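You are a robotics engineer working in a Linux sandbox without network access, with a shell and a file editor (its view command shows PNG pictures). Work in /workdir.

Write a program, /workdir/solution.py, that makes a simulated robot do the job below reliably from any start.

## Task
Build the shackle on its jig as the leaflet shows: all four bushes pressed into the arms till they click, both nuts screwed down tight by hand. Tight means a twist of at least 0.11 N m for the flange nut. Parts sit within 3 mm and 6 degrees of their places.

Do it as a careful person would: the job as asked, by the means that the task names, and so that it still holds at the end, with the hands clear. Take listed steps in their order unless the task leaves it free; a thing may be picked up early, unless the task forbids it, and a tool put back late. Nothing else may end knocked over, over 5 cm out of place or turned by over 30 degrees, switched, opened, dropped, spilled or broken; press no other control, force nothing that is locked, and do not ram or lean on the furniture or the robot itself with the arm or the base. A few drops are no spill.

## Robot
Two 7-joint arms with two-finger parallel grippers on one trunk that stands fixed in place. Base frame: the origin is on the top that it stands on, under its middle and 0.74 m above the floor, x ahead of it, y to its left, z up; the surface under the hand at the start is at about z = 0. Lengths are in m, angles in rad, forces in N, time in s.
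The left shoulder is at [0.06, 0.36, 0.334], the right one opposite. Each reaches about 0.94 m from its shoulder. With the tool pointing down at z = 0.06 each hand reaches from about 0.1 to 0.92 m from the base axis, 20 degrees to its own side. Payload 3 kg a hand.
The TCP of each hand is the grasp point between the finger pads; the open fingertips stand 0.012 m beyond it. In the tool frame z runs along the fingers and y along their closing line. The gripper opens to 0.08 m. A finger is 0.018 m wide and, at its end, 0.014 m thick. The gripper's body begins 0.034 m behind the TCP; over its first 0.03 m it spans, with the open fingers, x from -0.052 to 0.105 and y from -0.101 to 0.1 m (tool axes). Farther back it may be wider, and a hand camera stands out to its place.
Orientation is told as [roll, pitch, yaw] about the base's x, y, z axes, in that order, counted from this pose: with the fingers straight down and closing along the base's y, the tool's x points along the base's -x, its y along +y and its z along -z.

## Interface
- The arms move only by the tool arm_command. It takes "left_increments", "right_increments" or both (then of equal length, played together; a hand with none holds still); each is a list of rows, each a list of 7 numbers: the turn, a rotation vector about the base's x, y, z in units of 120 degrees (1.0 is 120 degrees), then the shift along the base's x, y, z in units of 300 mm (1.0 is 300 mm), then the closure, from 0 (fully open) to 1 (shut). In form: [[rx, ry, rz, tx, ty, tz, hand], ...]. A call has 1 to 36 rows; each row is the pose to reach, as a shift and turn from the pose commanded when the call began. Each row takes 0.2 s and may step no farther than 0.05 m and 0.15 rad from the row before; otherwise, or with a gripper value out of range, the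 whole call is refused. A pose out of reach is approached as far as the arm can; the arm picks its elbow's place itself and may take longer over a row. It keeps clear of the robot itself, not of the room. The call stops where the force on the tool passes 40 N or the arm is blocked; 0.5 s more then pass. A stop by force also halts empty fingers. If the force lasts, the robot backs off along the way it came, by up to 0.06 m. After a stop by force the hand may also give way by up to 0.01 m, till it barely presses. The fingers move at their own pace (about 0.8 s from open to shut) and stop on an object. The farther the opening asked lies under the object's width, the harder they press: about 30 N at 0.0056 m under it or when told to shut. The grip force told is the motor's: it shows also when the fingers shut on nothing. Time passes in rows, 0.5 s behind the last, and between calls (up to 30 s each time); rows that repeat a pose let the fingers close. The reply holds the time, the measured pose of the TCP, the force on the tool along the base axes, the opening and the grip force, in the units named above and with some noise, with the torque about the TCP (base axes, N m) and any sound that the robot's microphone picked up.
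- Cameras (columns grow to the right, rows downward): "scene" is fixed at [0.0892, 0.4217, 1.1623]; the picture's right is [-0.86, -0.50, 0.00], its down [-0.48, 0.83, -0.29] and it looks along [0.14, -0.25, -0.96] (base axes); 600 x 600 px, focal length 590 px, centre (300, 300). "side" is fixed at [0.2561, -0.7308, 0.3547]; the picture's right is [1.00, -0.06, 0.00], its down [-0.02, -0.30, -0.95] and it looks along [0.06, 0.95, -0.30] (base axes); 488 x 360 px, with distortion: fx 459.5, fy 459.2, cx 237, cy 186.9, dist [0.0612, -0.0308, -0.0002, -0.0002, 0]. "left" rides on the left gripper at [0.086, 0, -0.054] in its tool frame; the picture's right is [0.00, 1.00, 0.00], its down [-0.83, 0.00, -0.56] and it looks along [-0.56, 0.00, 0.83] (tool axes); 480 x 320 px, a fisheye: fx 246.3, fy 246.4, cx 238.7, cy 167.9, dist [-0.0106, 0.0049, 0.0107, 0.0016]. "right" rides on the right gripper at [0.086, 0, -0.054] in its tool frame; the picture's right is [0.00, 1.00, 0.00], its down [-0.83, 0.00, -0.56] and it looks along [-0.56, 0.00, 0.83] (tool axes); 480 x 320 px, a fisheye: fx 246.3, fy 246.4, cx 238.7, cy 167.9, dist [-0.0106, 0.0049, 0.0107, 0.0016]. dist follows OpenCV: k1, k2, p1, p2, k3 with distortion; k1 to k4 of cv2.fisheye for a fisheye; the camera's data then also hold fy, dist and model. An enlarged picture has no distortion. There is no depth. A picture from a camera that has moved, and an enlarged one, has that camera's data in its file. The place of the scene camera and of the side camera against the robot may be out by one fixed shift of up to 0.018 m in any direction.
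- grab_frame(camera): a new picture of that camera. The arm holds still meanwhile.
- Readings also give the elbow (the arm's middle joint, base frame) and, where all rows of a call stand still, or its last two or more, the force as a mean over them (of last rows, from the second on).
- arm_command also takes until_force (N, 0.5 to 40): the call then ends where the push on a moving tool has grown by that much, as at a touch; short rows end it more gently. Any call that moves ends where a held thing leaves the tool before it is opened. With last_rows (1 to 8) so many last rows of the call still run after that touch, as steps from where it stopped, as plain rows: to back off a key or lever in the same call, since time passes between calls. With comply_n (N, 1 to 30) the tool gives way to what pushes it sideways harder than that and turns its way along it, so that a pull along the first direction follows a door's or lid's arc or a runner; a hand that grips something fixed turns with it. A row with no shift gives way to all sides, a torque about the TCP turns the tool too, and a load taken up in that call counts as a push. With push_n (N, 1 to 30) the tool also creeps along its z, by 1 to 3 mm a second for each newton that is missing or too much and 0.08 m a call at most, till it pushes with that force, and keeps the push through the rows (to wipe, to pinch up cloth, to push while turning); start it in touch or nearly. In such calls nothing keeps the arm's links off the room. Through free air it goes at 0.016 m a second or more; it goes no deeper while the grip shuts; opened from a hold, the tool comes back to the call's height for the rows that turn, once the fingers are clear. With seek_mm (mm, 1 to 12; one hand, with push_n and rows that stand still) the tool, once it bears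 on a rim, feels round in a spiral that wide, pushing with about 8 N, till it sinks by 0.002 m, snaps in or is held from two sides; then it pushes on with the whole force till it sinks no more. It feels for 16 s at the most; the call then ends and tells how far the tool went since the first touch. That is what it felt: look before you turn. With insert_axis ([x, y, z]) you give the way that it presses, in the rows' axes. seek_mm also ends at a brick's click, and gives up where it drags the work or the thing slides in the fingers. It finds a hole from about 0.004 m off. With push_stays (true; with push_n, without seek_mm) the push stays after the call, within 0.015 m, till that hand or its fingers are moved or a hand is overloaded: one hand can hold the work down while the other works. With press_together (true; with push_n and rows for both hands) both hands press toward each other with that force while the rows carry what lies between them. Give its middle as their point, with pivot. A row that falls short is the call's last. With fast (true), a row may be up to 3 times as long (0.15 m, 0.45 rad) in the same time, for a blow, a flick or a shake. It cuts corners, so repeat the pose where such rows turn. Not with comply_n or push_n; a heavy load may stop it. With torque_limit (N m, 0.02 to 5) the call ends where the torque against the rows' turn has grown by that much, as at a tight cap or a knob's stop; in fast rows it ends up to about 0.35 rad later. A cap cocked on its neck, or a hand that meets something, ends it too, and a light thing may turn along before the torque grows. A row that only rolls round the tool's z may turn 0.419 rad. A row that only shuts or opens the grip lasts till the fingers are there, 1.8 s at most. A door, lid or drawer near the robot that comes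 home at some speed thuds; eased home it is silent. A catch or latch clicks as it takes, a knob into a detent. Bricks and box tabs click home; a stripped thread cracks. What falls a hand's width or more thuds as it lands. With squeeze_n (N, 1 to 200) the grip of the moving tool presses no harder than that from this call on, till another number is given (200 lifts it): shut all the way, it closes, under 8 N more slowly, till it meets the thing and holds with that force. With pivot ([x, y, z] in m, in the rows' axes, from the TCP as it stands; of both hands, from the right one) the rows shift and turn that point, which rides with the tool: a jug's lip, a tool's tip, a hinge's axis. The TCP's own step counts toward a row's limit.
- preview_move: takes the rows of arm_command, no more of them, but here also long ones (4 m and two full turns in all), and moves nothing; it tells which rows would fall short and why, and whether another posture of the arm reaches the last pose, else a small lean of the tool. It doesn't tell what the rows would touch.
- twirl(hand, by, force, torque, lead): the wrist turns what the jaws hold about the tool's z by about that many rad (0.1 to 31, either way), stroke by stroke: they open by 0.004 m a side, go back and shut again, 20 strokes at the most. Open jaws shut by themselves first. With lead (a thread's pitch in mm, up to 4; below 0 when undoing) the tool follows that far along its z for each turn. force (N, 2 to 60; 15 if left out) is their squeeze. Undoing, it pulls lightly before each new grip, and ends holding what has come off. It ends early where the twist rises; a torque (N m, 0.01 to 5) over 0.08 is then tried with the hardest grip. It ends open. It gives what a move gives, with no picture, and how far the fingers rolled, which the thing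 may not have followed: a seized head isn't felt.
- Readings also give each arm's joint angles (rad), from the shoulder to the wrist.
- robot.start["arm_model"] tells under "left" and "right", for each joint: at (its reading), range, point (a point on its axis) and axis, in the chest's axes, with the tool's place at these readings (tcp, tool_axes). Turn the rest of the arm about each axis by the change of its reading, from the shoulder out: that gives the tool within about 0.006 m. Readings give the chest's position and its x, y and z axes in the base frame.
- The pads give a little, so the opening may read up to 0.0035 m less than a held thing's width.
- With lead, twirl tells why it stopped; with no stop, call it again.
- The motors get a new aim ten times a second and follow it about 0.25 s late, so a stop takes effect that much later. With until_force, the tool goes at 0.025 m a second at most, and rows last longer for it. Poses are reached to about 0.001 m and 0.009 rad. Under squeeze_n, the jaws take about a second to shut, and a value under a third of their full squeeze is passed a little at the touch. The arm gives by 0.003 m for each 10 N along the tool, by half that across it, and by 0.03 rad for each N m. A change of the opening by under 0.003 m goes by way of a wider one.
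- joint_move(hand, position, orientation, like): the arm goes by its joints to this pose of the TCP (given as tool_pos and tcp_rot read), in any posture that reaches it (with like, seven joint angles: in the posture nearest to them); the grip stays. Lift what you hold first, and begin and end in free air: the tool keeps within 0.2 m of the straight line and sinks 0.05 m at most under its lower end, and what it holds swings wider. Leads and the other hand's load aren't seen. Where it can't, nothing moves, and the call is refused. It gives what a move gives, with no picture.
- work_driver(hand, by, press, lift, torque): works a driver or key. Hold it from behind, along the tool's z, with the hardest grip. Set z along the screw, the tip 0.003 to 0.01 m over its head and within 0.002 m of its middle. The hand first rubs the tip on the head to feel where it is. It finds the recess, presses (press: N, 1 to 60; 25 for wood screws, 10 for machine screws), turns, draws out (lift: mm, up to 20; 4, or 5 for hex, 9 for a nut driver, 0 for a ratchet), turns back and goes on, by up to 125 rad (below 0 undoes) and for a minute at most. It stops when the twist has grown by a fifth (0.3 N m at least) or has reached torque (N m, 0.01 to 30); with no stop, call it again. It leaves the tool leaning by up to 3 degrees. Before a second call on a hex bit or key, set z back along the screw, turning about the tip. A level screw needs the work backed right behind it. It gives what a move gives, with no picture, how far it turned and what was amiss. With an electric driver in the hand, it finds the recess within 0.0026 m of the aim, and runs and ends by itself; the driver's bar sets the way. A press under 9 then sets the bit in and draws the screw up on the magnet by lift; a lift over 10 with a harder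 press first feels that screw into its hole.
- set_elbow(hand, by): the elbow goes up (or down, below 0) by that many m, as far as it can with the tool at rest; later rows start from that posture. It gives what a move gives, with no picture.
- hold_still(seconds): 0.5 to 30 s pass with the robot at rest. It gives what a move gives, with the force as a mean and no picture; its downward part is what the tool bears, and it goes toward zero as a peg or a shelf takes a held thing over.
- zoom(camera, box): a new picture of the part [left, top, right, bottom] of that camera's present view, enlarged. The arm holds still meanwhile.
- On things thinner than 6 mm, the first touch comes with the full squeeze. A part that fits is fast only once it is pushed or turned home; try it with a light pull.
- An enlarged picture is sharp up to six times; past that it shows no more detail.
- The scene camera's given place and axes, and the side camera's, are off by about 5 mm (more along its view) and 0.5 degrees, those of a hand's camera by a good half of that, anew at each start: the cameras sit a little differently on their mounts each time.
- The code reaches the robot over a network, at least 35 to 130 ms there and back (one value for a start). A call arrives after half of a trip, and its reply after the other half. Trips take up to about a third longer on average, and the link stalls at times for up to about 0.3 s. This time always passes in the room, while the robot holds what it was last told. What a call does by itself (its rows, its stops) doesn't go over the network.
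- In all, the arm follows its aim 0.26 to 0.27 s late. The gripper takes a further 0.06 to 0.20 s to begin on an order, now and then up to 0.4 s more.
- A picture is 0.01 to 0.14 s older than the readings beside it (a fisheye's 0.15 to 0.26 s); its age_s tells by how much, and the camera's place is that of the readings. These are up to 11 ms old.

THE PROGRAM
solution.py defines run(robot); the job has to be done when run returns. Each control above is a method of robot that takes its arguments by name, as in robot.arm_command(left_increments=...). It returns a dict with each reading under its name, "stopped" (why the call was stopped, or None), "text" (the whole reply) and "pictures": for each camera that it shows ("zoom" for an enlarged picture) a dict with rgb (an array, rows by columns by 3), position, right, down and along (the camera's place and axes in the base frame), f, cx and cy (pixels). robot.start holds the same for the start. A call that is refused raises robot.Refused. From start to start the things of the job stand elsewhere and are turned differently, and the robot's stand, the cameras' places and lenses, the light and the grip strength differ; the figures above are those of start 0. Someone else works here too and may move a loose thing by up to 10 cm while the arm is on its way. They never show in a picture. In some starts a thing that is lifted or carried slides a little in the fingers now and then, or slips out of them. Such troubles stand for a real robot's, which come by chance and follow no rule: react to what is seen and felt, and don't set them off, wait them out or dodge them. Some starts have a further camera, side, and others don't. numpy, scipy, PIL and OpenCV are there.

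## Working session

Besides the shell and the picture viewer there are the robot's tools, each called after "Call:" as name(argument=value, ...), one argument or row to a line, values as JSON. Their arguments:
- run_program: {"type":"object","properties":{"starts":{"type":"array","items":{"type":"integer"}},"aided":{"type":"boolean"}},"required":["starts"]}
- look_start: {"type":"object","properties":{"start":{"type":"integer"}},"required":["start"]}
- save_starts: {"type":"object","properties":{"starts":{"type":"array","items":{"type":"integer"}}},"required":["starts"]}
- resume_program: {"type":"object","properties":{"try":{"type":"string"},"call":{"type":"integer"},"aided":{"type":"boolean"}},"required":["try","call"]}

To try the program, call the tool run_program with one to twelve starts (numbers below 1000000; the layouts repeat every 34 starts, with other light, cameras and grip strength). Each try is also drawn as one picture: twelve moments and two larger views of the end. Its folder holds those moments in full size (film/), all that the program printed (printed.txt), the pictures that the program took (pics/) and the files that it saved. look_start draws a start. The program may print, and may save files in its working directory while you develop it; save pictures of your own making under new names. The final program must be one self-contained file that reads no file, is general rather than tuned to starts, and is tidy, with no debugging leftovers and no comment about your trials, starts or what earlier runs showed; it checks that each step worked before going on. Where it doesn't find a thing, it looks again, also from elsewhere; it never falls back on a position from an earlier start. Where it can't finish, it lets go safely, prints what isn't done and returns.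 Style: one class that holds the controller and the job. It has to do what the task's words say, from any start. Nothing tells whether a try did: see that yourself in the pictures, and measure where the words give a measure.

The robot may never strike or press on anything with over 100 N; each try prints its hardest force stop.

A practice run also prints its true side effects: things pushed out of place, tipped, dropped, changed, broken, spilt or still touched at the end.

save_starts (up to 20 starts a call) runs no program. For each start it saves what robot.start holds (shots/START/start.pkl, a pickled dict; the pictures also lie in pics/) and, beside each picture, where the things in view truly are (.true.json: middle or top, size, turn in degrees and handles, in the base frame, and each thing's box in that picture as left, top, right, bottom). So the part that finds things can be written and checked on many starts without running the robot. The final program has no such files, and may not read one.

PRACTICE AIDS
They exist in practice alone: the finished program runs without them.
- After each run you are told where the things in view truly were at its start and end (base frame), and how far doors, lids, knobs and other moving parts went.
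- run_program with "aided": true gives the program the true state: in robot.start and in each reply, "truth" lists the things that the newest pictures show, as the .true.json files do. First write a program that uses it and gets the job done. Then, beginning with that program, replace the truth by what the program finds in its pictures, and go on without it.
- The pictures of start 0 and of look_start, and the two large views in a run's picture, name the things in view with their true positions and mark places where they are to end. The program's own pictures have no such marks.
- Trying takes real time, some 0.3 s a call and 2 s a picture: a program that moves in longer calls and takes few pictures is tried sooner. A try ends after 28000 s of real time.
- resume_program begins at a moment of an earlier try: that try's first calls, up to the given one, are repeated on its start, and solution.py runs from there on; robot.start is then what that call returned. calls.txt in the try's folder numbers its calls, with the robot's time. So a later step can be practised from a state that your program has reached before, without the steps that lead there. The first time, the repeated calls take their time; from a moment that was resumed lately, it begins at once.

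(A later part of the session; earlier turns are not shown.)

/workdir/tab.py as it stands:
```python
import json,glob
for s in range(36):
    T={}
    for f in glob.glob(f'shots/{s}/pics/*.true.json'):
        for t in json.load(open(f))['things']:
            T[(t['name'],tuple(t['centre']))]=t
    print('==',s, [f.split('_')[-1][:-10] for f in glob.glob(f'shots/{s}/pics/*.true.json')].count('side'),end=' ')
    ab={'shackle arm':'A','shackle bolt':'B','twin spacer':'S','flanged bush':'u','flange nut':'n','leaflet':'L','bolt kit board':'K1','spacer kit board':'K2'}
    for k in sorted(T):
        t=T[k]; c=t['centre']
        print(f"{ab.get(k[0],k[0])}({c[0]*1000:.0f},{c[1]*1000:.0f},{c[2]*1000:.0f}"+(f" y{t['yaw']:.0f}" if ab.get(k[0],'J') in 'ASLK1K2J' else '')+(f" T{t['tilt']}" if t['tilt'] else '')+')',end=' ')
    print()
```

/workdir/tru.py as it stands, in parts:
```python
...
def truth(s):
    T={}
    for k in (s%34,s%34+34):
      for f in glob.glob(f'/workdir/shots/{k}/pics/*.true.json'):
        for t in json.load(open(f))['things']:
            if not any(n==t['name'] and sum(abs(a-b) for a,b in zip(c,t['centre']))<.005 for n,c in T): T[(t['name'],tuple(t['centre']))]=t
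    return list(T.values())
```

```bash
cd /workdir && cat fitjig.py && cat fitparts.py && cat tru.py && cat mt.py && cat solution.py | tail -60 && python3 tab.py | head -80
```

```text
from eng0 import *
import pickle
np.set_printoptions(precision=2,suppress=True,linewidth=170)
L=pickle.load(open('runs/008_start2/log.pkl','rb'))
for z in L: z['cx']-=.5; z['cy']-=.5
def jig(d):
    ro,af,zt,px_,py,sr,sz,lx,l0,l1,hx,hy,lz,rb,sx=d
    E=[];S=[];sil=[]
    for s in (-1,1):
        E+=[ring(zt,ro,s*sx),loop(hexa(zt,af,s*sx)),ring(12,rb,s*sx)]; S+=[('t',s*sx,18,11.5,12,20)]; sil+=[(s*sx,rb,13,19)]
        for t in (-1,1): E+=[ring(sz,sr,s*px_,t*py,16)]
    E+=[loop(rect(lz,-lx,lx,l0,l1),12),loop(rect(12,-hx,hx,-hy,hy),10)]
    return np.vstack(E),S,sil
d0=[18,20.3,20,91,40.5,2.5,15,35.2,35.8,46.8,100,49.6,12.,18,55.6]
H={'left':0,'right':1}
pics=[z for z in L if z['tag']=='jig']
for dof in (0,1):
    def build(x):
        out=[]
        for z in pics:
            k=H[z['hand']]*10; y=x[k:k+10]
            out.append(inv(z['tool']@MOUNT@nudge(y[4:10]))@frame(Rz(y[3]),y[:3]))
        return jig(x[20:]),out
    x0=np.r_[np.tile(np.r_[0.30,-0.2,0,np.pi/2,np.zeros(6)],2),d0]
    sc=np.r_[np.tile(np.r_[.01,.01,.0001,.05,[.003]*3,[.005]*3],2),[1e-4 if not dof else 1]*len(d0)]
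    if not dof:
        x=fit(lambda x:(build(x)[0],build(x)[1][::3]),x0,pics[::3],sc,reaches=(25,15,10,6,4))
    x=fit(build,x,pics,sc,reaches=(8,5,4,3,3,3),verbose=False)
    for k in (0,10): print(x[k:k+3]*1000,np.degrees(x[k+3]).round(2),x[k+4:k+7]*1000,np.degrees(x[k+7:k+10]))
    print(x[20:])
m,Ts=build(x); cv2.imwrite('v/a.png',np.hstack([draw(pics[i],m,Ts[i]) for i in (3,14,22)])); np.save('cal.npy',x)
for z,T in zip(pics,Ts):
    y=fit(lambda y:(m,[frame(org=[y[0],y[1],0])@T]),[0,0],[z],[.001,.001],reaches=(4,3,3)); print(y*1000,end='')
print()
dd=x[20:].copy(); allp=pics
for sel in ([0,3,6,9],[0,6],[15,18,21,24],[15,21],[3,9,12]):
    pics=[allp[i] for i in sel]; k=H[pics[0]['hand']]*10
    y=fit(lambda y:(jig(dd),[inv(z['tool']@MOUNT@nudge(y[4:10]))@frame(Rz(y[3]),y[:3]) for z in pics]),x0[:10],pics,sc[:10],reaches=(25,15,10,6,4,3,2,2))
    tcp=lambda y: apply(MOUNT@nudge(y[4:10]),apply(inv(MOUNT),[[0,0,0],[0,0,.1]]))
    print(sel,(y-x[k:k+10])[:3]*1000,np.degrees(y[3]-x[k+3]).round(2),((tcp(y)-tcp(x[k:k+10]))*1000).ravel())
from eng0 import *
import pickle
np.set_printoptions(precision=2,suppress=True,linewidth=170)
L=pickle.load(open('runs/008_start2/log.pkl','rb'))+pickle.load(open('runs/007_start2/log.pkl','rb'))
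for z in L:
    z['cx']-=.5; z['cy']-=.5
    if isinstance(z['tool'],tuple): z['tool']=frame(z['tool'][1],z['tool'][0])
c=np.load('cal.npy'); M={'left':MOUNT@nudge(c[4:10]),'right':MOUNT@nudge(c[14:20])}
def bush(d):
    R,r,b,zf,zt,rt=d
    return np.vstack([ring(zt,R),ring(zt,b),ring(zf,R),ring(zf,r),ring(0.,rt),ring(1.2,r),ring(0,b)]),[('t',0,R,b,zf,zt),('t',0,r,b,1,zf+1)],[(0,R,zf,zt),(0,r,1,zf)]
def nut(d):
    R,af,b,zf,zt=d
    h0,h1=hexa(zf,af),hexa(zt,af)
    return np.vstack([ring(0,R),ring(zf,R),ring(zt,b),ring(0,b),loop(h0),loop(h1)]+[line(a,e,4) for a,e in zip(h0,h1)]),[('t',0,R,b,0,zf),('t',0,af/2,b,0,zt)],[]
def bolt(d):
    R,r,af,z0,z1,zt,th,rt=d
    h0,h1=hexa(0,af),hexa(z0,af)
    return np.vstack([ring(z0,R),ring(z1,R),ring(z1,r,n=24),ring(th,r,n=24),ring(zt,rt,n=24),loop(h0)]+[line(a,e,4) for a,e in zip(h0,h1)]),[('t',0,R,0,z0,z1),('t',0,r,0,0,zt),('t',0,af/2,0,0,z0+1)],[(0,r,z1+2,zt-2)]
def link(d):
    sx,R,b,h,w,z0,z1=d
    E=[];S=[('b',(-sx+R-3,-w,z0),(sx-R+3,w,z1))];sil=[]
    for s in (-1,1):
        E+=[ring(z,q,s*sx) for z in (0,h) for q in (R,b)]+[line([-sx+R,s*w,z],[sx-R,s*w,z],24) for z in (z0,z1)]; S+=[('t',s*sx,R,b,0,h)]; sil+=[(s*sx,R,0,h)]
    return np.vstack(E),S,sil
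ims=[]
def go(idx,mk,d0,poses,show,free=1):
    pics=[L[i] for g in idx for i in g]; grp=[k for k,g in enumerate(idx) for i in g]; n=len(idx)
    def build(x): return mk(x[3*n:]),[inv(z['tool']@M[z['hand']])@frame(Rz(x[3*k+2]),[x[3*k],x[3*k+1],0])@poses[k][1] for z,k in zip(pics,grp)]
    x=np.r_[np.concatenate([p[0] for p in poses]),d0]
    x=fit(build,x,pics,np.r_[[.002,.002,.1]*n,[1e-4]*len(d0)],reaches=(16,12,8,6))
    x=fit(build,x,pics,np.r_[[.002,.002,.1]*n,[free]*len(d0)],reaches=(8,6,5,4,3,3))
    print(mk.__name__,[(x[3*k:3*k+2]*1000,np.degrees(x[3*k+2]).round(1)) for k in range(n)],x[3*n:]); m,Ts=build(x)
    ims.extend(draw(pics[i],m,Ts[i],400) for i in show)
I=np.eye(4); r=np.radians
go([[25,26],[27,28]],bush,[14.8,9.8,6.6,13,20,8.8],[([.356,.243,0],frame(np.diag([1.,-1,-1]),[0,0,.02])),([.169,.114,0],I)],[1,3])
N=len(L)-31
go([[29,30],[N+25,N+26]],nut,[13,18,6.2,2.5,13],[([.132,-.023,r(137)],I),([.307,-.375,r(98)],frame(org=[0,0,.012]))],[1])
go([[15,16,17,18,19,20]],bolt,[13.5,6,18,9,12,92,62,5],[([.294,-.055,r(-87)],I)],[1,5])
go([[21,22,23,24]],link,[55.6,17,10,14,10,1,13],[([.426,.085,r(-88)],frame(org=[0,0,.02]))],[2,3])
go([[43,44,N+27,N+28,N+29,N+30]],link,[55.6,12.5,6.8,22,4,5,17],[([.183,-.231,r(56)],I)],[1])
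cv2.imwrite('v/a.png',np.vstack([np.hstack(ims[:4]),np.hstack(ims[4:8])]))
import json,glob
def truth(s):
    T={}
    for k in (s%34,s%34+34):
      for f in glob.glob(f'/workdir/shots/{k}/pics/*.true.json'):
        for t in json.load(open(f))['things']:
            if not any(n==t['name'] and sum(abs(a-b) for a,b in zip(c,t['centre']))<.005 for n,c in T): T[(t['name'],tuple(t['centre']))]=t
    return list(T.values())
import cv2,numpy as np,sys
out,n,h=sys.argv[1],int(sys.argv[2]),int(sys.argv[3])
ims=[]
for f in sys.argv[4:]:
    im=cv2.imread(f); s=h/im.shape[0]
    im=cv2.resize(im,None,fx=s,fy=s,interpolation=cv2.INTER_AREA if s<1 else cv2.INTER_CUBIC)
    cv2.putText(im,f.split('/')[-1][:-4],(5,18),0,0.55,(0,255,255),1)
    ims.append(im)
W=max(i.shape[1] for i in ims);H=max(i.shape[0] for i in ims)
ims=[np.pad(i,((0,H-i.shape[0]),(0,W-i.shape[1]),(0,0))) for i in ims]
while len(ims)%n: ims.append(np.zeros_like(ims[0]))
cv2.imwrite(out,np.vstack([np.hstack(ims[i:i+n]) for i in range(0,len(ims),n)]))
                J=J*~(((q>=hi)&(dq>0))|((q<=lo)&(dq<0)))[:,None]
            q=np.clip(q+dq*np.minimum(1,.4/(np.abs(dq).max(1,keepdims=True)+1e-9)),lo,hi)
        return q,np.linalg.norm(e,axis=1)<5e-4
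    def ik(s,h,G):
        b=s.arm[h]['point'][0]; d=G[:3,3]-.15*G[:3,2]-b; q1=np.arctan2(d[1],d[0])*s.arm[h]['axis'][0][2]
        q=np.array([[q1,.3,0,2.2,0,.7,q7] for q7 in (-2.8,-.8,1.2)])
        q,ok=s.solve(h,np.array([G]*3),q)
        if not ok.any(): return None
        q=q[ok]; return q[np.argmin(np.abs(q[:,2])+.3*np.abs(q[:,4]))]
    def rows(s,h,path,step=.048,ang=.14):
        T0=s.pose(h); prev=T0; out=[]; last=np.zeros(3)
        for T in path:
            rv=Rotation.from_matrix(T[:3,:3]@prev[:3,:3].T).as_rotvec(); d=T[:3,3]-prev[:3,3]
            n=max(1,int(np.ceil(max(np.linalg.norm(d)/step,np.linalg.norm(rv)/ang))))
            for k in range(1,n+1):
                r=(Rotation.from_rotvec(rv*k/n)*Rotation.from_matrix(prev[:3,:3]@T0[:3,:3].T)).as_rotvec()
                out.append([*map(float,r/rad(120)),*map(float,(prev[:3,3]+d*k/n-T0[:3,3])/.3),float(s.g[h])])
            prev=T
        return out
    def glide(s,h,path,step=.048,hold=0,**kw):
        rows=s.rows(h,path,step); rows+=[rows[-1]]*hold
        if len(rows)>36:
            k=len(path)//2; s.glide(h,path[:k],step,**kw); return s.glide(h,path[k:],step,hold,**kw)
        s.last=s.r.arm_command(**{h+'_increments':rows},**kw)
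        for k,v in s.last.items():
            if 'out of reach' in k: print('SHORT',v)
        return s.last
    def travel(s,h,G,z=0.2,hold=1):
        T=s.pose(h)
        if T[2,3]<z-.02: s.glide(h,[shift(z=z-T[2,3])@T])
        H=shift(z=max(0,z-G[2,3]))@G; q=s.ik(h,G)
        if q is None: print('no ik',G[:3,3]); return False
        q=s.solve(h,H[None],q[None])[0][0]; q0=np.array(s.last[h+'_joint angles'])
        n=int(np.abs(q-q0).max()/.3)+1
        path=s.chain(h,np.linspace(q0,q,n+1)[1:])[2]; path[:,2,3]=np.maximum(path[:,2,3],z); path[-1]=H
        s.glide(h,list(path)+[G],hold=hold)
        e=np.linalg.norm(s.pose(h)[:3,3]-G[:3,3])
        if e>.003 or s.last['stopped']: print('off',e,s.last['stopped'],np.round(s.solve(h,G[None],q[None])[0][0],2),s.last[h+'_joint angles'])
        return True
    def look(s,h,P,r,tag=''):
        C=s.pose(h)@s.mount[h]; x,y,z=apply(inv(C),P); L=s.lens[h]
        rr=np.hypot(x,y)+1e-9; t=np.arctan2(rr,z); u,v=L['cx']+L['f']*t*x/rr,L['cy']+L['f']*t*y/rr
        half=max(8,L['f']*r/np.linalg.norm([x,y,z])); u=np.clip(u,half,480-half); v=np.clip(v,half,320-half)
        rep=s.r.zoom(camera=h,box=[int(u-half),int(v-half),int(u+half),int(v+half)])
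        z=rep['pictures']['zoom']; z.update(tool=s.pose(h),tools={k:s.pose(k) for k in s.g},tag=tag,hand=h,truth=rep.get('truth'),width=s.last[h+'_gripper_width']); s.log.append(z); return z
def view(P,yaw,pitch,dist,off=0.0):
    T=tool((0,0,0),rad(yaw),rad(pitch)); c=apply(T@MOUNT,[0,-dist*np.sin(off),dist*np.cos(off)])
    return shift(*(np.array(P)-c))@T
def run(robot):
    d=D(robot); t0=time.time()
    for h,s in (('left',1),('right',-1)): d.travel(h,view((.30,s*.42,0),0,34.2,.42),z=.33)
    for h,s in (('left',1),('right',-1)):
        for y in (.42,.14):
            d.travel(h,view((.30,s*y,0),0,34.2,.42),z=.3)
            for dx in (-.135,.125):
                for dy in (-.135,.135): d.look(h,(.30+dx,s*y+dy,0),.128,'survey')
            z=robot.grab_frame(camera=h)['pictures'][h]; z.update(tool=d.pose(h),tag='raw',hand=h); d.log.append(z)
        d.travel(h,tool((.28,s*.66,.4)))
    print(round(t0),round(time.time()))
    pickle.dump(d.log,open('log.pkl','wb'))
== 0 1 n(92,8,14 T51) n(289,195,19) u(126,-169,22) u(187,478,10) u(265,-234,10) u(287,409,22) L(646,277,133 y-92) A(284,-64,27 y-92) A(402,456,27 y-92) B(255,610,46) B(317,356,58) K2(212,-62,10 y-92) S(242,66,11 y178) 
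== 1 1 K1(287,306,10 y-87) n(156,254,7 T180) n(355,-72,7) u(138,452,10) u(252,-208,22) u(263,-366,22) u(265,319,22) L(553,148,133 y-93) A(359,311,27 y-87) A(361,-224,27 y-69) B(372,150,46) B(381,26,46) K2(294,-251,10 y-69) S(225,-13,22 y135 T2) 
== 2 1 K1(354,83,10 y-88) n(132,-23,7) n(307,-375,19) u(169,114,10) u(250,-526,22) u(328,-450,22) u(356,243,10 T180) L(596,-276,133 y-89) A(394,-477,27 y-87) A(426,85,27 y-88) B(294,-55,46) B(441,-105,46) K2(322,-481,10 y-87) S(183,-231,11 y56) 
== 3 1 K1(335,204,10 y-94) n(144,141,7) n(396,-319,19) u(212,272,10) u(296,343,12 T66) u(341,-477,22) u(345,-423,22) L(602,1,133 y-82) A(407,200,27 y-94) A(428,-404,27 y-100) B(206,-77,46) B(359,88,58) K2(357,-391,10 y-100) S(234,-221,11 y-24) 
== 4 1 K1(353,345,10 y-77) n(180,235,7) n(206,-172,19) u(169,-238,10) u(240,333,22) u(284,388,22) u(342,-353,10) L(580,-53,133 y-87) A(371,-203,27 y-91) A(423,361,27 y-77) B(224,-38,46) B(316,80,58) K2(299,-201,10 y-91) S(335,-79,19 y-14 T11) 
== 5 1 K1(350,271,10 y-85) n(245,-228,19) n(269,62,19) u(160,247,10) u(218,318,10) u(360,-236,22) u(416,-373,10) L(612,115,133 y-90) A(422,277,27 y-85) A(427,-228,27 y-76) B(316,187,58) B(439,-70,46) K2(357,-246,10 y-76) S(313,-432,11 y-117) 
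== 6 1 K1(372,141,10 y-95) n(116,68,7) n(251,-364,19) u(200,153,10 T180) u(207,311,10) u(230,-587,10 T180) u(238,-425,22) L(625,-125,133 y-88) A(349,-371,27 y-73) A(444,134,27 y-95) B(157,-76,46) B(346,318,10 T95) K2(281,-392,10 y-73) S(389,-141,18 y-47 T8) 
== 7 1 K1(363,370,10 y-91) n(239,358,13 T42) n(286,11,19) u(178,-170,10) u(220,-224,22) u(250,523,10) u(291,382,22) L(634,80,133 y-91) A(397,-160,27 y-90) A(435,369,27 y-91) B(257,220,46) B(360,544,10 T95) K2(325,-160,10 y-90) S(461,-74,11 y102) 
== 8 1 K1(281,494,10 y-80) n(221,36,7) n(380,317,7) u(171,-57,10) u(187,504,22) u(202,582,22) u(308,-146,22) L(625,235,133 y-87) A(352,507,27 y-80) A(442,-30,27 y-87) B(156,123,46) B(192,238,46) K2(370,-33,10 y-87) S(397,172,11 y87) 
== 9 1 K1(359,338,10 y-87) n(285,224,19) n(306,-48,19) u(171,-196,10) u(241,412,22) u(244,-313,10) u(329,266,22) L(631,16,133 y-96) A(416,-133,27 y-91) A(431,341,27 y-87) B(286,497,46) B(488,405,46) K2(344,-133,10 y-91) S(387,125,18 y152 T6) 
== 10 1 K1(328,281,10 y-89) n(162,121,7) n(281,-188,19) u(187,236,10) u(217,342,22) u(283,-256,22) u(288,-408,10) L(614,51,133 y-97) A(394,-219,27 y-88) A(400,282,27 y-89) B(368,75,46) B(406,149,46) K2(322,-221,10 y-88) S(238,-85,18 y118 T7) 
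== 11 1 K1(373,356,10 y-89) n(148,130,7) n(277,312,19) u(230,381,14 T90) u(255,-168,22) u(270,-258,22) u(318,410,22) L(614,-16,133 y-93) A(366,-167,27 y-70) A(445,357,27 y-89) B(185,241,46) B(379,368,58) S(388,116,18 y-146 T6) 
== 12 1 K1(311,51,10 y-98) n(197,-43,19) n(354,-421,19) u(177,66,10) u(180,-460,10) u(256,165,22) u(295,-528,22) L(637,-300,133 y-95) A(382,41,27 y-98) A(424,-476,27 y-98) B(193,173,46) B(306,143,58) K2(352,-466,10 y-98) S(412,-194,11 y-135) 
== 13 1 K1(338,468,10 y-95) n(228,43,19) n(329,358,19) u(121,-155,10) u(150,-13,22) u(237,423,22) u(252,603,10) L(626,154,133 y-90) A(296,-44,27 y-71) A(410,461,27 y-95) B(265,178,58) B(459,276,46) S(370,213,11 y-87) 
== 14 1 K1(315,64,10 y-94) n(197,-115,7) n(334,-386,19) u(158,83,10) u(172,-435,10) u(293,125,22) u(302,-552,22) L(607,-232,133 y-94) A(387,59,27 y-94) A(416,-453,27 y-87) B(328,49,58) B(477,68,46) K2(344,-456,10 y-87) S(259,-257,22 y136 T3) 
== 15 1 K1(325,460,10 y-90) n(168,243,7) n(175,136,7) u(94,-173,10 T180) u(206,-40,22) u(259,574,22) u(343,435,22) L(582,126,133 y-91) A(329,-66,27 y-84) A(397,460,27 y-90) B(276,243,58) B(469,432,46) S(245,-234,18 y-116 T7) 
== 16 1 K1(370,55,10 y-84) n(256,-388,14 T43) n(342,20,19) u(156,70,10) u(169,-430,10) u(269,-605,22) u(316,179,10) L(650,-168,133 y-91) A(429,-488,27 y-82) A(441,62,27 y-84) B(165,175,46) B(309,94,58) K2(358,-498,10 y-82) S(306,-504,23 y159) 
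== 17 1 K1(351,442,10 y-96) n(159,21,7) n(247,373,19) u(246,-207,10) u(265,611,10) u(296,423,22) u(301,-23,22) L(616,332,133 y-93) A(411,-42,27 y-96) A(423,435,27 y-96) B(177,434,46) B(344,344,58) K2(340,-34,10 y-96) S(180,-81,11 y59) 
== 18 1 K1(343,79,10 y-90) n(245,44,19) n(354,-418,19) u(163,-479,10) u(171,71,10) u(249,140,22) u(318,-559,10) L(614,-118,133 y-88) A(414,-437,27 y-92) A(415,79,27 y-90) B(161,161,46) B(307,45,58) K2(342,-434,10 y-92) S(401,-165,18 y-30 T6) 
== 19 1 K1(321,333,10 y-79) n(191,110,7) n(194,166,7) u(189,-285,10 T180) u(189,339,14 T90) u(246,297,22) u(268,-187,22) L(633,134,133 y-95) A(391,347,27 y-79) A(409,-169,27 y-76) B(310,98,58) B(319,497,46) K2(339,-187,10 y-76) S(429,89,11 y16) 
== 20 1 K1(345,188,10 y-92) n(51,-217,7) n(151,44,7) u(186,-390,10) u(237,237,22) u(252,169,22) u(273,-461,22) L(595,-56,133 y-94) A(404,-357,27 y-91) A(417,185,27 y-92) B(167,107,46) B(393,357,10 T96) K2(332,-355,10 y-91) S(344,-68,21 y-138 T3) 
== 21 1 K1(366,317,10 y-97) n(105,102,7) n(160,119,7) u(250,-206,22) u(260,280,22) u(287,-28,22) u(387,408,22) L(655,78,133 y-91) A(413,-112,27 y-84) A(438,308,27 y-97) B(316,340,58) B(372,122,46) K2(342,-120,10 y-84) S(349,-203,22 y109 T2) 
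== 22 1 K1(344,83,10 y-84) n(100,1,7) n(357,-382,19) u(164,134,10) u(168,-584,10) u(171,-483,10) u(175,73,10) L(622,-332,133 y-87) A(416,90,27 y-84) A(418,-434,27 y-78) B(402,-89,46) B(480,-101,46) K2(348,-449,10 y-78) S(313,-514,23 y23) 
== 23 1 K1(372,170,10 y-91) n(170,-149,7) n(275,79,19) u(154,177,10) u(320,-348,22) u(343,204,22) u(351,-419,22) L(626,-208,133 y-98) A(426,-380,27 y-97) A(444,168,27 y-91) B(176,-107,10 T95) B(296,-114,58) K2(355,-371,10 y-97) S(227,-293,18 y149 T7) 
== 24 1 K1(334,395,10 y-77) n(315,-148,19) n(457,139,7) u(181,-273,10) u(264,-206,22) u(313,407,22) u(328,479,22) L(631,171,133 y-90) A(404,412,27 y-77) A(428,-167,27 y-76) B(377,79,46) B(439,189,46) K2(358,-184,10 y-76) S(289,13,22 y137 T3) 
== 25 1 n(187,-261,7 T180) n(214,33,19) u(88,160,10) u(209,254,22) u(277,-457,22) u(332,-322,22) L(647,-97,133 y-92) A(298,148,27 y-86) A(395,-310,27 y-58) B(393,-1,46) B(465,12,46) K2(334,-348,10 y-58) S(263,-105,22 y23 T2) 
== 26 1 K1(367,279,10 y-87) n(185,-93,7) n(196,142,7) u(158,225,10) u(166,-295,10) u(169,288,10) u(299,-350,22) L(628,-108,133 y-89) A(401,-301,27 y-97) A(439,282,27 y-87) B(329,-62,58) B(410,152,46) S(253,-2,21 y165 T3) 
== 27 1 n(88,-166,7) n(348,35,19) u(164,125,10) u(174,-373,10) u(219,-526,10) u(266,172,22) L(647,-189,133 y-92) A(404,-345,27 y-87) A(425,135,27 y-88) B(174,-150,46) B(228,38,46) K2(332,-348,10 y-87) S(356,-499,12 y170 T90) 
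== 28 1 K1(353,301,10 y-90) n(160,-114,7) n(328,232,19) u(264,-170,22) u(269,472,10) u(289,-321,22) u(299,281,22) L(637,-18,133 y-89) A(425,300,27 y-90) A(435,-211,27 y-86) B(161,162,46) B(364,170,46) K2(363,-216,10 y-86) S(458,22,11 y80) 
== 29 1 K1(311,379,10 y-114) n(247,-96,14 T46) n(248,341,19) u(169,-211,10) u(280,-235,22) u(307,412,22) u(308,498,22) L(633,156,133 y-84) A(377,350,27 y-114) A(444,-146,27 y-87) B(370,466,58) B(392,226,46) K2(372,-150,10 y-87) S(204,98,11 y98) 
== 30 1 K1(348,249,10 y-83) n(96,21,7) n(390,-226,19) u(180,-297,10 T180) u(219,254,10) u(245,309,22) u(342,-277,22) L(628,-53,133 y-93) A(419,258,27 y-83) A(430,-272,27 y-100) B(186,191,46) B(237,421,10 T95) K2(359,-259,10 y-100) S(162,-27,11 y-84) 
== 31 1 n(158,-25,19) n(285,-408,19) u(122,125,22) u(209,87,22) u(236,-511,22) u(265,-609,10) L(624,-62,133 y-89) A(317,58,27 y-79) A(361,-428,27 y-92) B(239,219,46) B(471,-74,46) K2(289,-426,10 y-92) S(368,-177,18 y121 T6) 
== 32 1 K1(366,205,10 y-90) n(277,-253,19) n(336,103,19) u(182,218,10) u(184,-402,10) u(201,304,10) u(329,-495,10) L(631,-184,133 y-85) A(397,-360,27 y-90) A(438,206,27 y-90) B(188,183,10 T95) B(455,-93,46) K2(325,-360,10 y-90) S(416,-186,11 y143) 
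== 33 1 K1(331,144,10 y-93) n(187,44,7) n(344,-317,19) u(161,217,10) u(206,-396,22) u(260,157,22) u(281,-542,10) L(648,-26,133 y-92) A(389,-432,27 y-105) A(403,141,27 y-93) B(346,14,46) B(466,-53,46) K2(319,-413,10 y-105) S(160,-160,11 y-103) 
== 34 1 K1(331,458,10 y-92) n(92,8,14 T51) n(289,195,19) u(126,-169,22) u(187,478,10) u(265,-234,10) u(287,409,22) L(646,277,133 y-92) A(284,-64,27 y-92) A(403,456,27 y-92) B(255,610,46) B(317,356,58) K2(212,-62,10 y-92) S(242,66,11 y178) 
== 35 1 K1(287,306,10 y-87) n(156,254,7 T180) n(355,-72,7) u(138,452,10) u(252,-208,22) u(263,-366,22) u(264,319,22) L(553,148,133 y-93) A(359,311,27 y-87) A(361,-224,27 y-69) B(372,150,46) B(381,26,46) S(225,-13,22 y135 T2) 
```

View /workdir/start0/pics/000_scene.png

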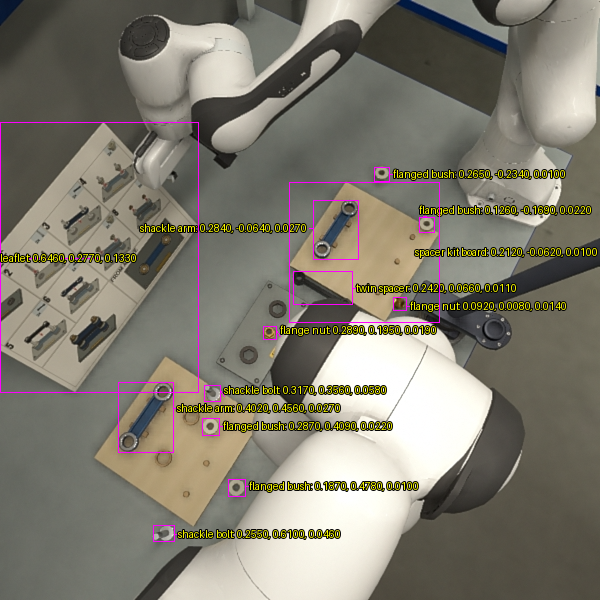

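```bash
cd /workdir && python3 -c "
import pickle,json
s=pickle.load(open('shots/8/start.pkl','rb'))
print(s.keys())
print(s['text'][:1500])
print(json.dumps(s['arm_model']['left']))
from tru import *
for t in truth(8): print(t)
"; ls runs runs/008_start2; cat runs/008_start2/calls.txt | head -20
```

```text
dict_keys(['stopped', 'text', 'time', 'left_tool_pos', 'left_tcp_rot', 'left_ft_force', 'left_wrist_torque', 'left_gripper_width', 'left_finger_force', 'left_joint angles', 'left_elbow', 'right_tool_pos', 'right_tcp_rot', 'right_ft_force', 'right_wrist_torque', 'right_gripper_width', 'right_finger_force', 'right_joint angles', 'right_elbow', 'chest position', 'chest axes', 'pictures', 'arm_model'])
time: 0.0
left_tool_pos: [0.4649, 0.4848, 0.3016]
left_tcp_rot: [0.0, 0.0, 0.0]
left_ft_force: [-0.8, 0.3, -0.1]
left_wrist_torque: [0.01, 0.01, -0.03]
left_gripper_width: 0.0798
left_finger_force: 0.1
left_joint angles: [-0.302, -0.339, 0.003, 2.515, 0.002, 0.965, -0.302]
left_elbow: [0.033, 0.3526, 0.6593]
right_tool_pos: [0.6248, 0.0752, 0.2493]
right_tcp_rot: [0.0, 0.0, 0.0]
right_ft_force: [0.0, 0.1, 0.8]
right_wrist_torque: [-0.01, 0.02, 0.01]
right_gripper_width: 0.08
right_finger_force: 0.1
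right_joint angles: [0.63, 0.588, 0.035, 1.438, -0.021, 1.115, 0.668]
right_elbow: [0.2556, -0.2181, 0.5495]
chest position: [-0.0003, 0.0001, 0.334]
chest axes: [[1.0, -0.0004, 0.0], [0.0004, 1.0, 0.0], [0.0, 0.0, 1.0]]
{"at": [-0.30281, -0.33807, 0.00279, 2.51519, 0.00105, 0.96447, -0.30124], "range": [[-2.86234, 2.86234], [-1.72788, 1.72788], [-2.86234, 2.86234], [0.10472, 3.03687], [-2.86234, 2.86234], [-0.57596, 3.12414], [-3.64774, 2.07694]], "point": [[0.06, 0.36, 0.0], [0.06, 0.36, 0.0], [-0.0401, 0.3287, 0.2981], [0.0343, 0.3517, 0.3255], [0.3806, 0.459, 0.1745], [0.3806, 0.459, 0.1745], [0.4647, 0.4851, 0.0675]], "axis": [[0.0, 0.0, -1.0], [-0.2982, 0.9545, 0.0], [0.3166, 0.0989, -0.9434], [-0.2956, 0.9553, 0.001], [-0.7849, -0.2434, 0.5698], [-0.2962, 0.9551, 0.0], [0.0, 0.0, 1.0]], "slides": [false, false, false, false, false, false, false], "tcp": [0.4647, 0.4851, -0.0325], "tool_axes": [[-1.0, 0.0004, 0.0], [0.0004, 1.0, 0.0], [0.0, 0.0, -1.0]]}
{'name': 'shackle arm', 'centre': [0.352, 0.507, 0.027], 'size': [0.146, 0.034, 0.014], 'yaw': -80.0, 'tilt': 0, 'foot_top_z': [0.02, 0.034], 'box': [189, 271, 264, 322]}
{'name': 'shackle arm', 'centre': [0.442, -0.03, 0.027], 'size': [0.146, 0.034, 0.014], 'yaw': -87.0, 'tilt': 0, 'foot_top_z': [0.02, 0.034], 'box': [68, 198, 97, 219]}
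{'name': 'shackle bolt', 'centre': [0.192, 0.238, 0.046], 'size': [0.027, 0.027, 0.092], 'yaw': -108.0, 'tilt': 0, 'foot_top_z': [0.0, 0.092], 'box': [226, 193, 239, 237]}
{'name': 'shackle bolt', 'centre': [0.156, 0.123, 0.046], 'size': [0.027, 0.027, 0.092], 'yaw': -14.0, 'tilt': 0, 'foot_top_z': [0.0, 0.092], 'box': [217, 179, 229, 220]}
{'name': 'twin spacer', 'centre': [0.397, 0.172, 0.011], 'size': [0.136, 0.025, 0.022], 'yaw': 87.0, 'tilt': 0, 'foot_top_z': [0.0, 0.022], 'box': [113, 223, 140, 255]}
{'name': 'flanged bush', 'centre': [0.202, 0.582, 0.022], 'size': [0.03, 0.029, 0.02], 'yaw': -59.0, 'tilt': 0, 'foot_top_z': [0.012, 0.032], 'box': [333, 284, 355, 305]}
{'name': 'flanged bush', 'centre': [0.187, 0.504, 0.022], 'size': [0.03, 0.029, 0.02], 'yaw': -89.0, 'tilt': 0, 'foot_top_z': [0.012, 0.032], 'box': [307, 263, 327, 281]}
{'name': 'flanged bush', 'centre': [0.171, -0.057, 0.01], 'size': [0.03, 0.029, 0.02], 'yaw': -107.0, 'tilt': 0, 'foot_top_z': [0.0, 0.02], 'box': [181, 193, 192, 202]}
{'name': 'flanged bush', 'centre': [0.308, -0.146, 0.022], 'size': [0.03, 0.029, 0.02], 'yaw': 60.0, 'tilt': 0, 'foot_top_z': [0.012, 0.032], 'box': [120, 188, 131, 197]}
{'name': 'flange nut', 'centre': [0.38, 0.317, 0.007], 'size': [0.026, 0.025, 0.013], 'yaw': 49.0, 'tilt': 0, 'foot_top_z': [0.0, 0.013], 'box': [151, 258, 167, 271]}
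{'name': 'flange nut', 'centre': [0.221, 0.036, 0.007], 'size': [0.026, 0.025, 0.013], 'yaw': -19.0, 'tilt': 0, 'foot_top_z': [0.0, 0.013], 'box': [177, 207, 188, 214]}
{'name': 'leaflet', 'centre': [0.625, 0.235, 0.133], 'size': [0.42, 0.193, 0.265], 'yaw': -87.0, 'tilt': 0, 'foot_top_z': [0.0, 0.265], 'box': [-20, 165, 91, 352]}
{'name': 'bolt kit board', 'centre': [0.281, 0.494, 0.01], 'size': [0.23, 0.23, 0.02], 'yaw': -80.0, 'tilt': 0, 'foot_top_z': [0.0, 0.02], 'box': [156, 250, 374, 363]}
{'name': 'spacer kit board', 'centre': [0.37, -0.033, 0.01], 'size': [0.23, 0.23, 0.02], 'yaw': -87.0, 'tilt': 0, 'foot_top_z': [0.0, 0.02], 'box': [53, 194, 178, 237]}
runs:
002_start1
004_start2
005_start2
006_start2
007_start2
008_start2
009_start0
009_start1
009_start11
009_start20
009_start23
009_start27
009_start3
009_start6

runs/008_start2:
calls.txt
film
film.png
log.pkl
pics
printed.txt
solution.py
1 2.4 s arm_command
2 5.2 s arm_command
3 5.3 s zoom
4 5.4 s zoom
5 5.6 s zoom
6 6.5 s arm_command
7 10.0 s arm_command
8 10.2 s zoom
9 10.3 s zoom
10 10.4 s zoom
11 11.3 s arm_command
12 14.9 s arm_command
13 15.0 s zoom
14 15.2 s zoom
15 15.3 s zoom
16 16.3 s arm_command
17 20.7 s arm_command
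18 20.8 s zoom
19 20.9 s zoom
20 21.1 s zoom
```

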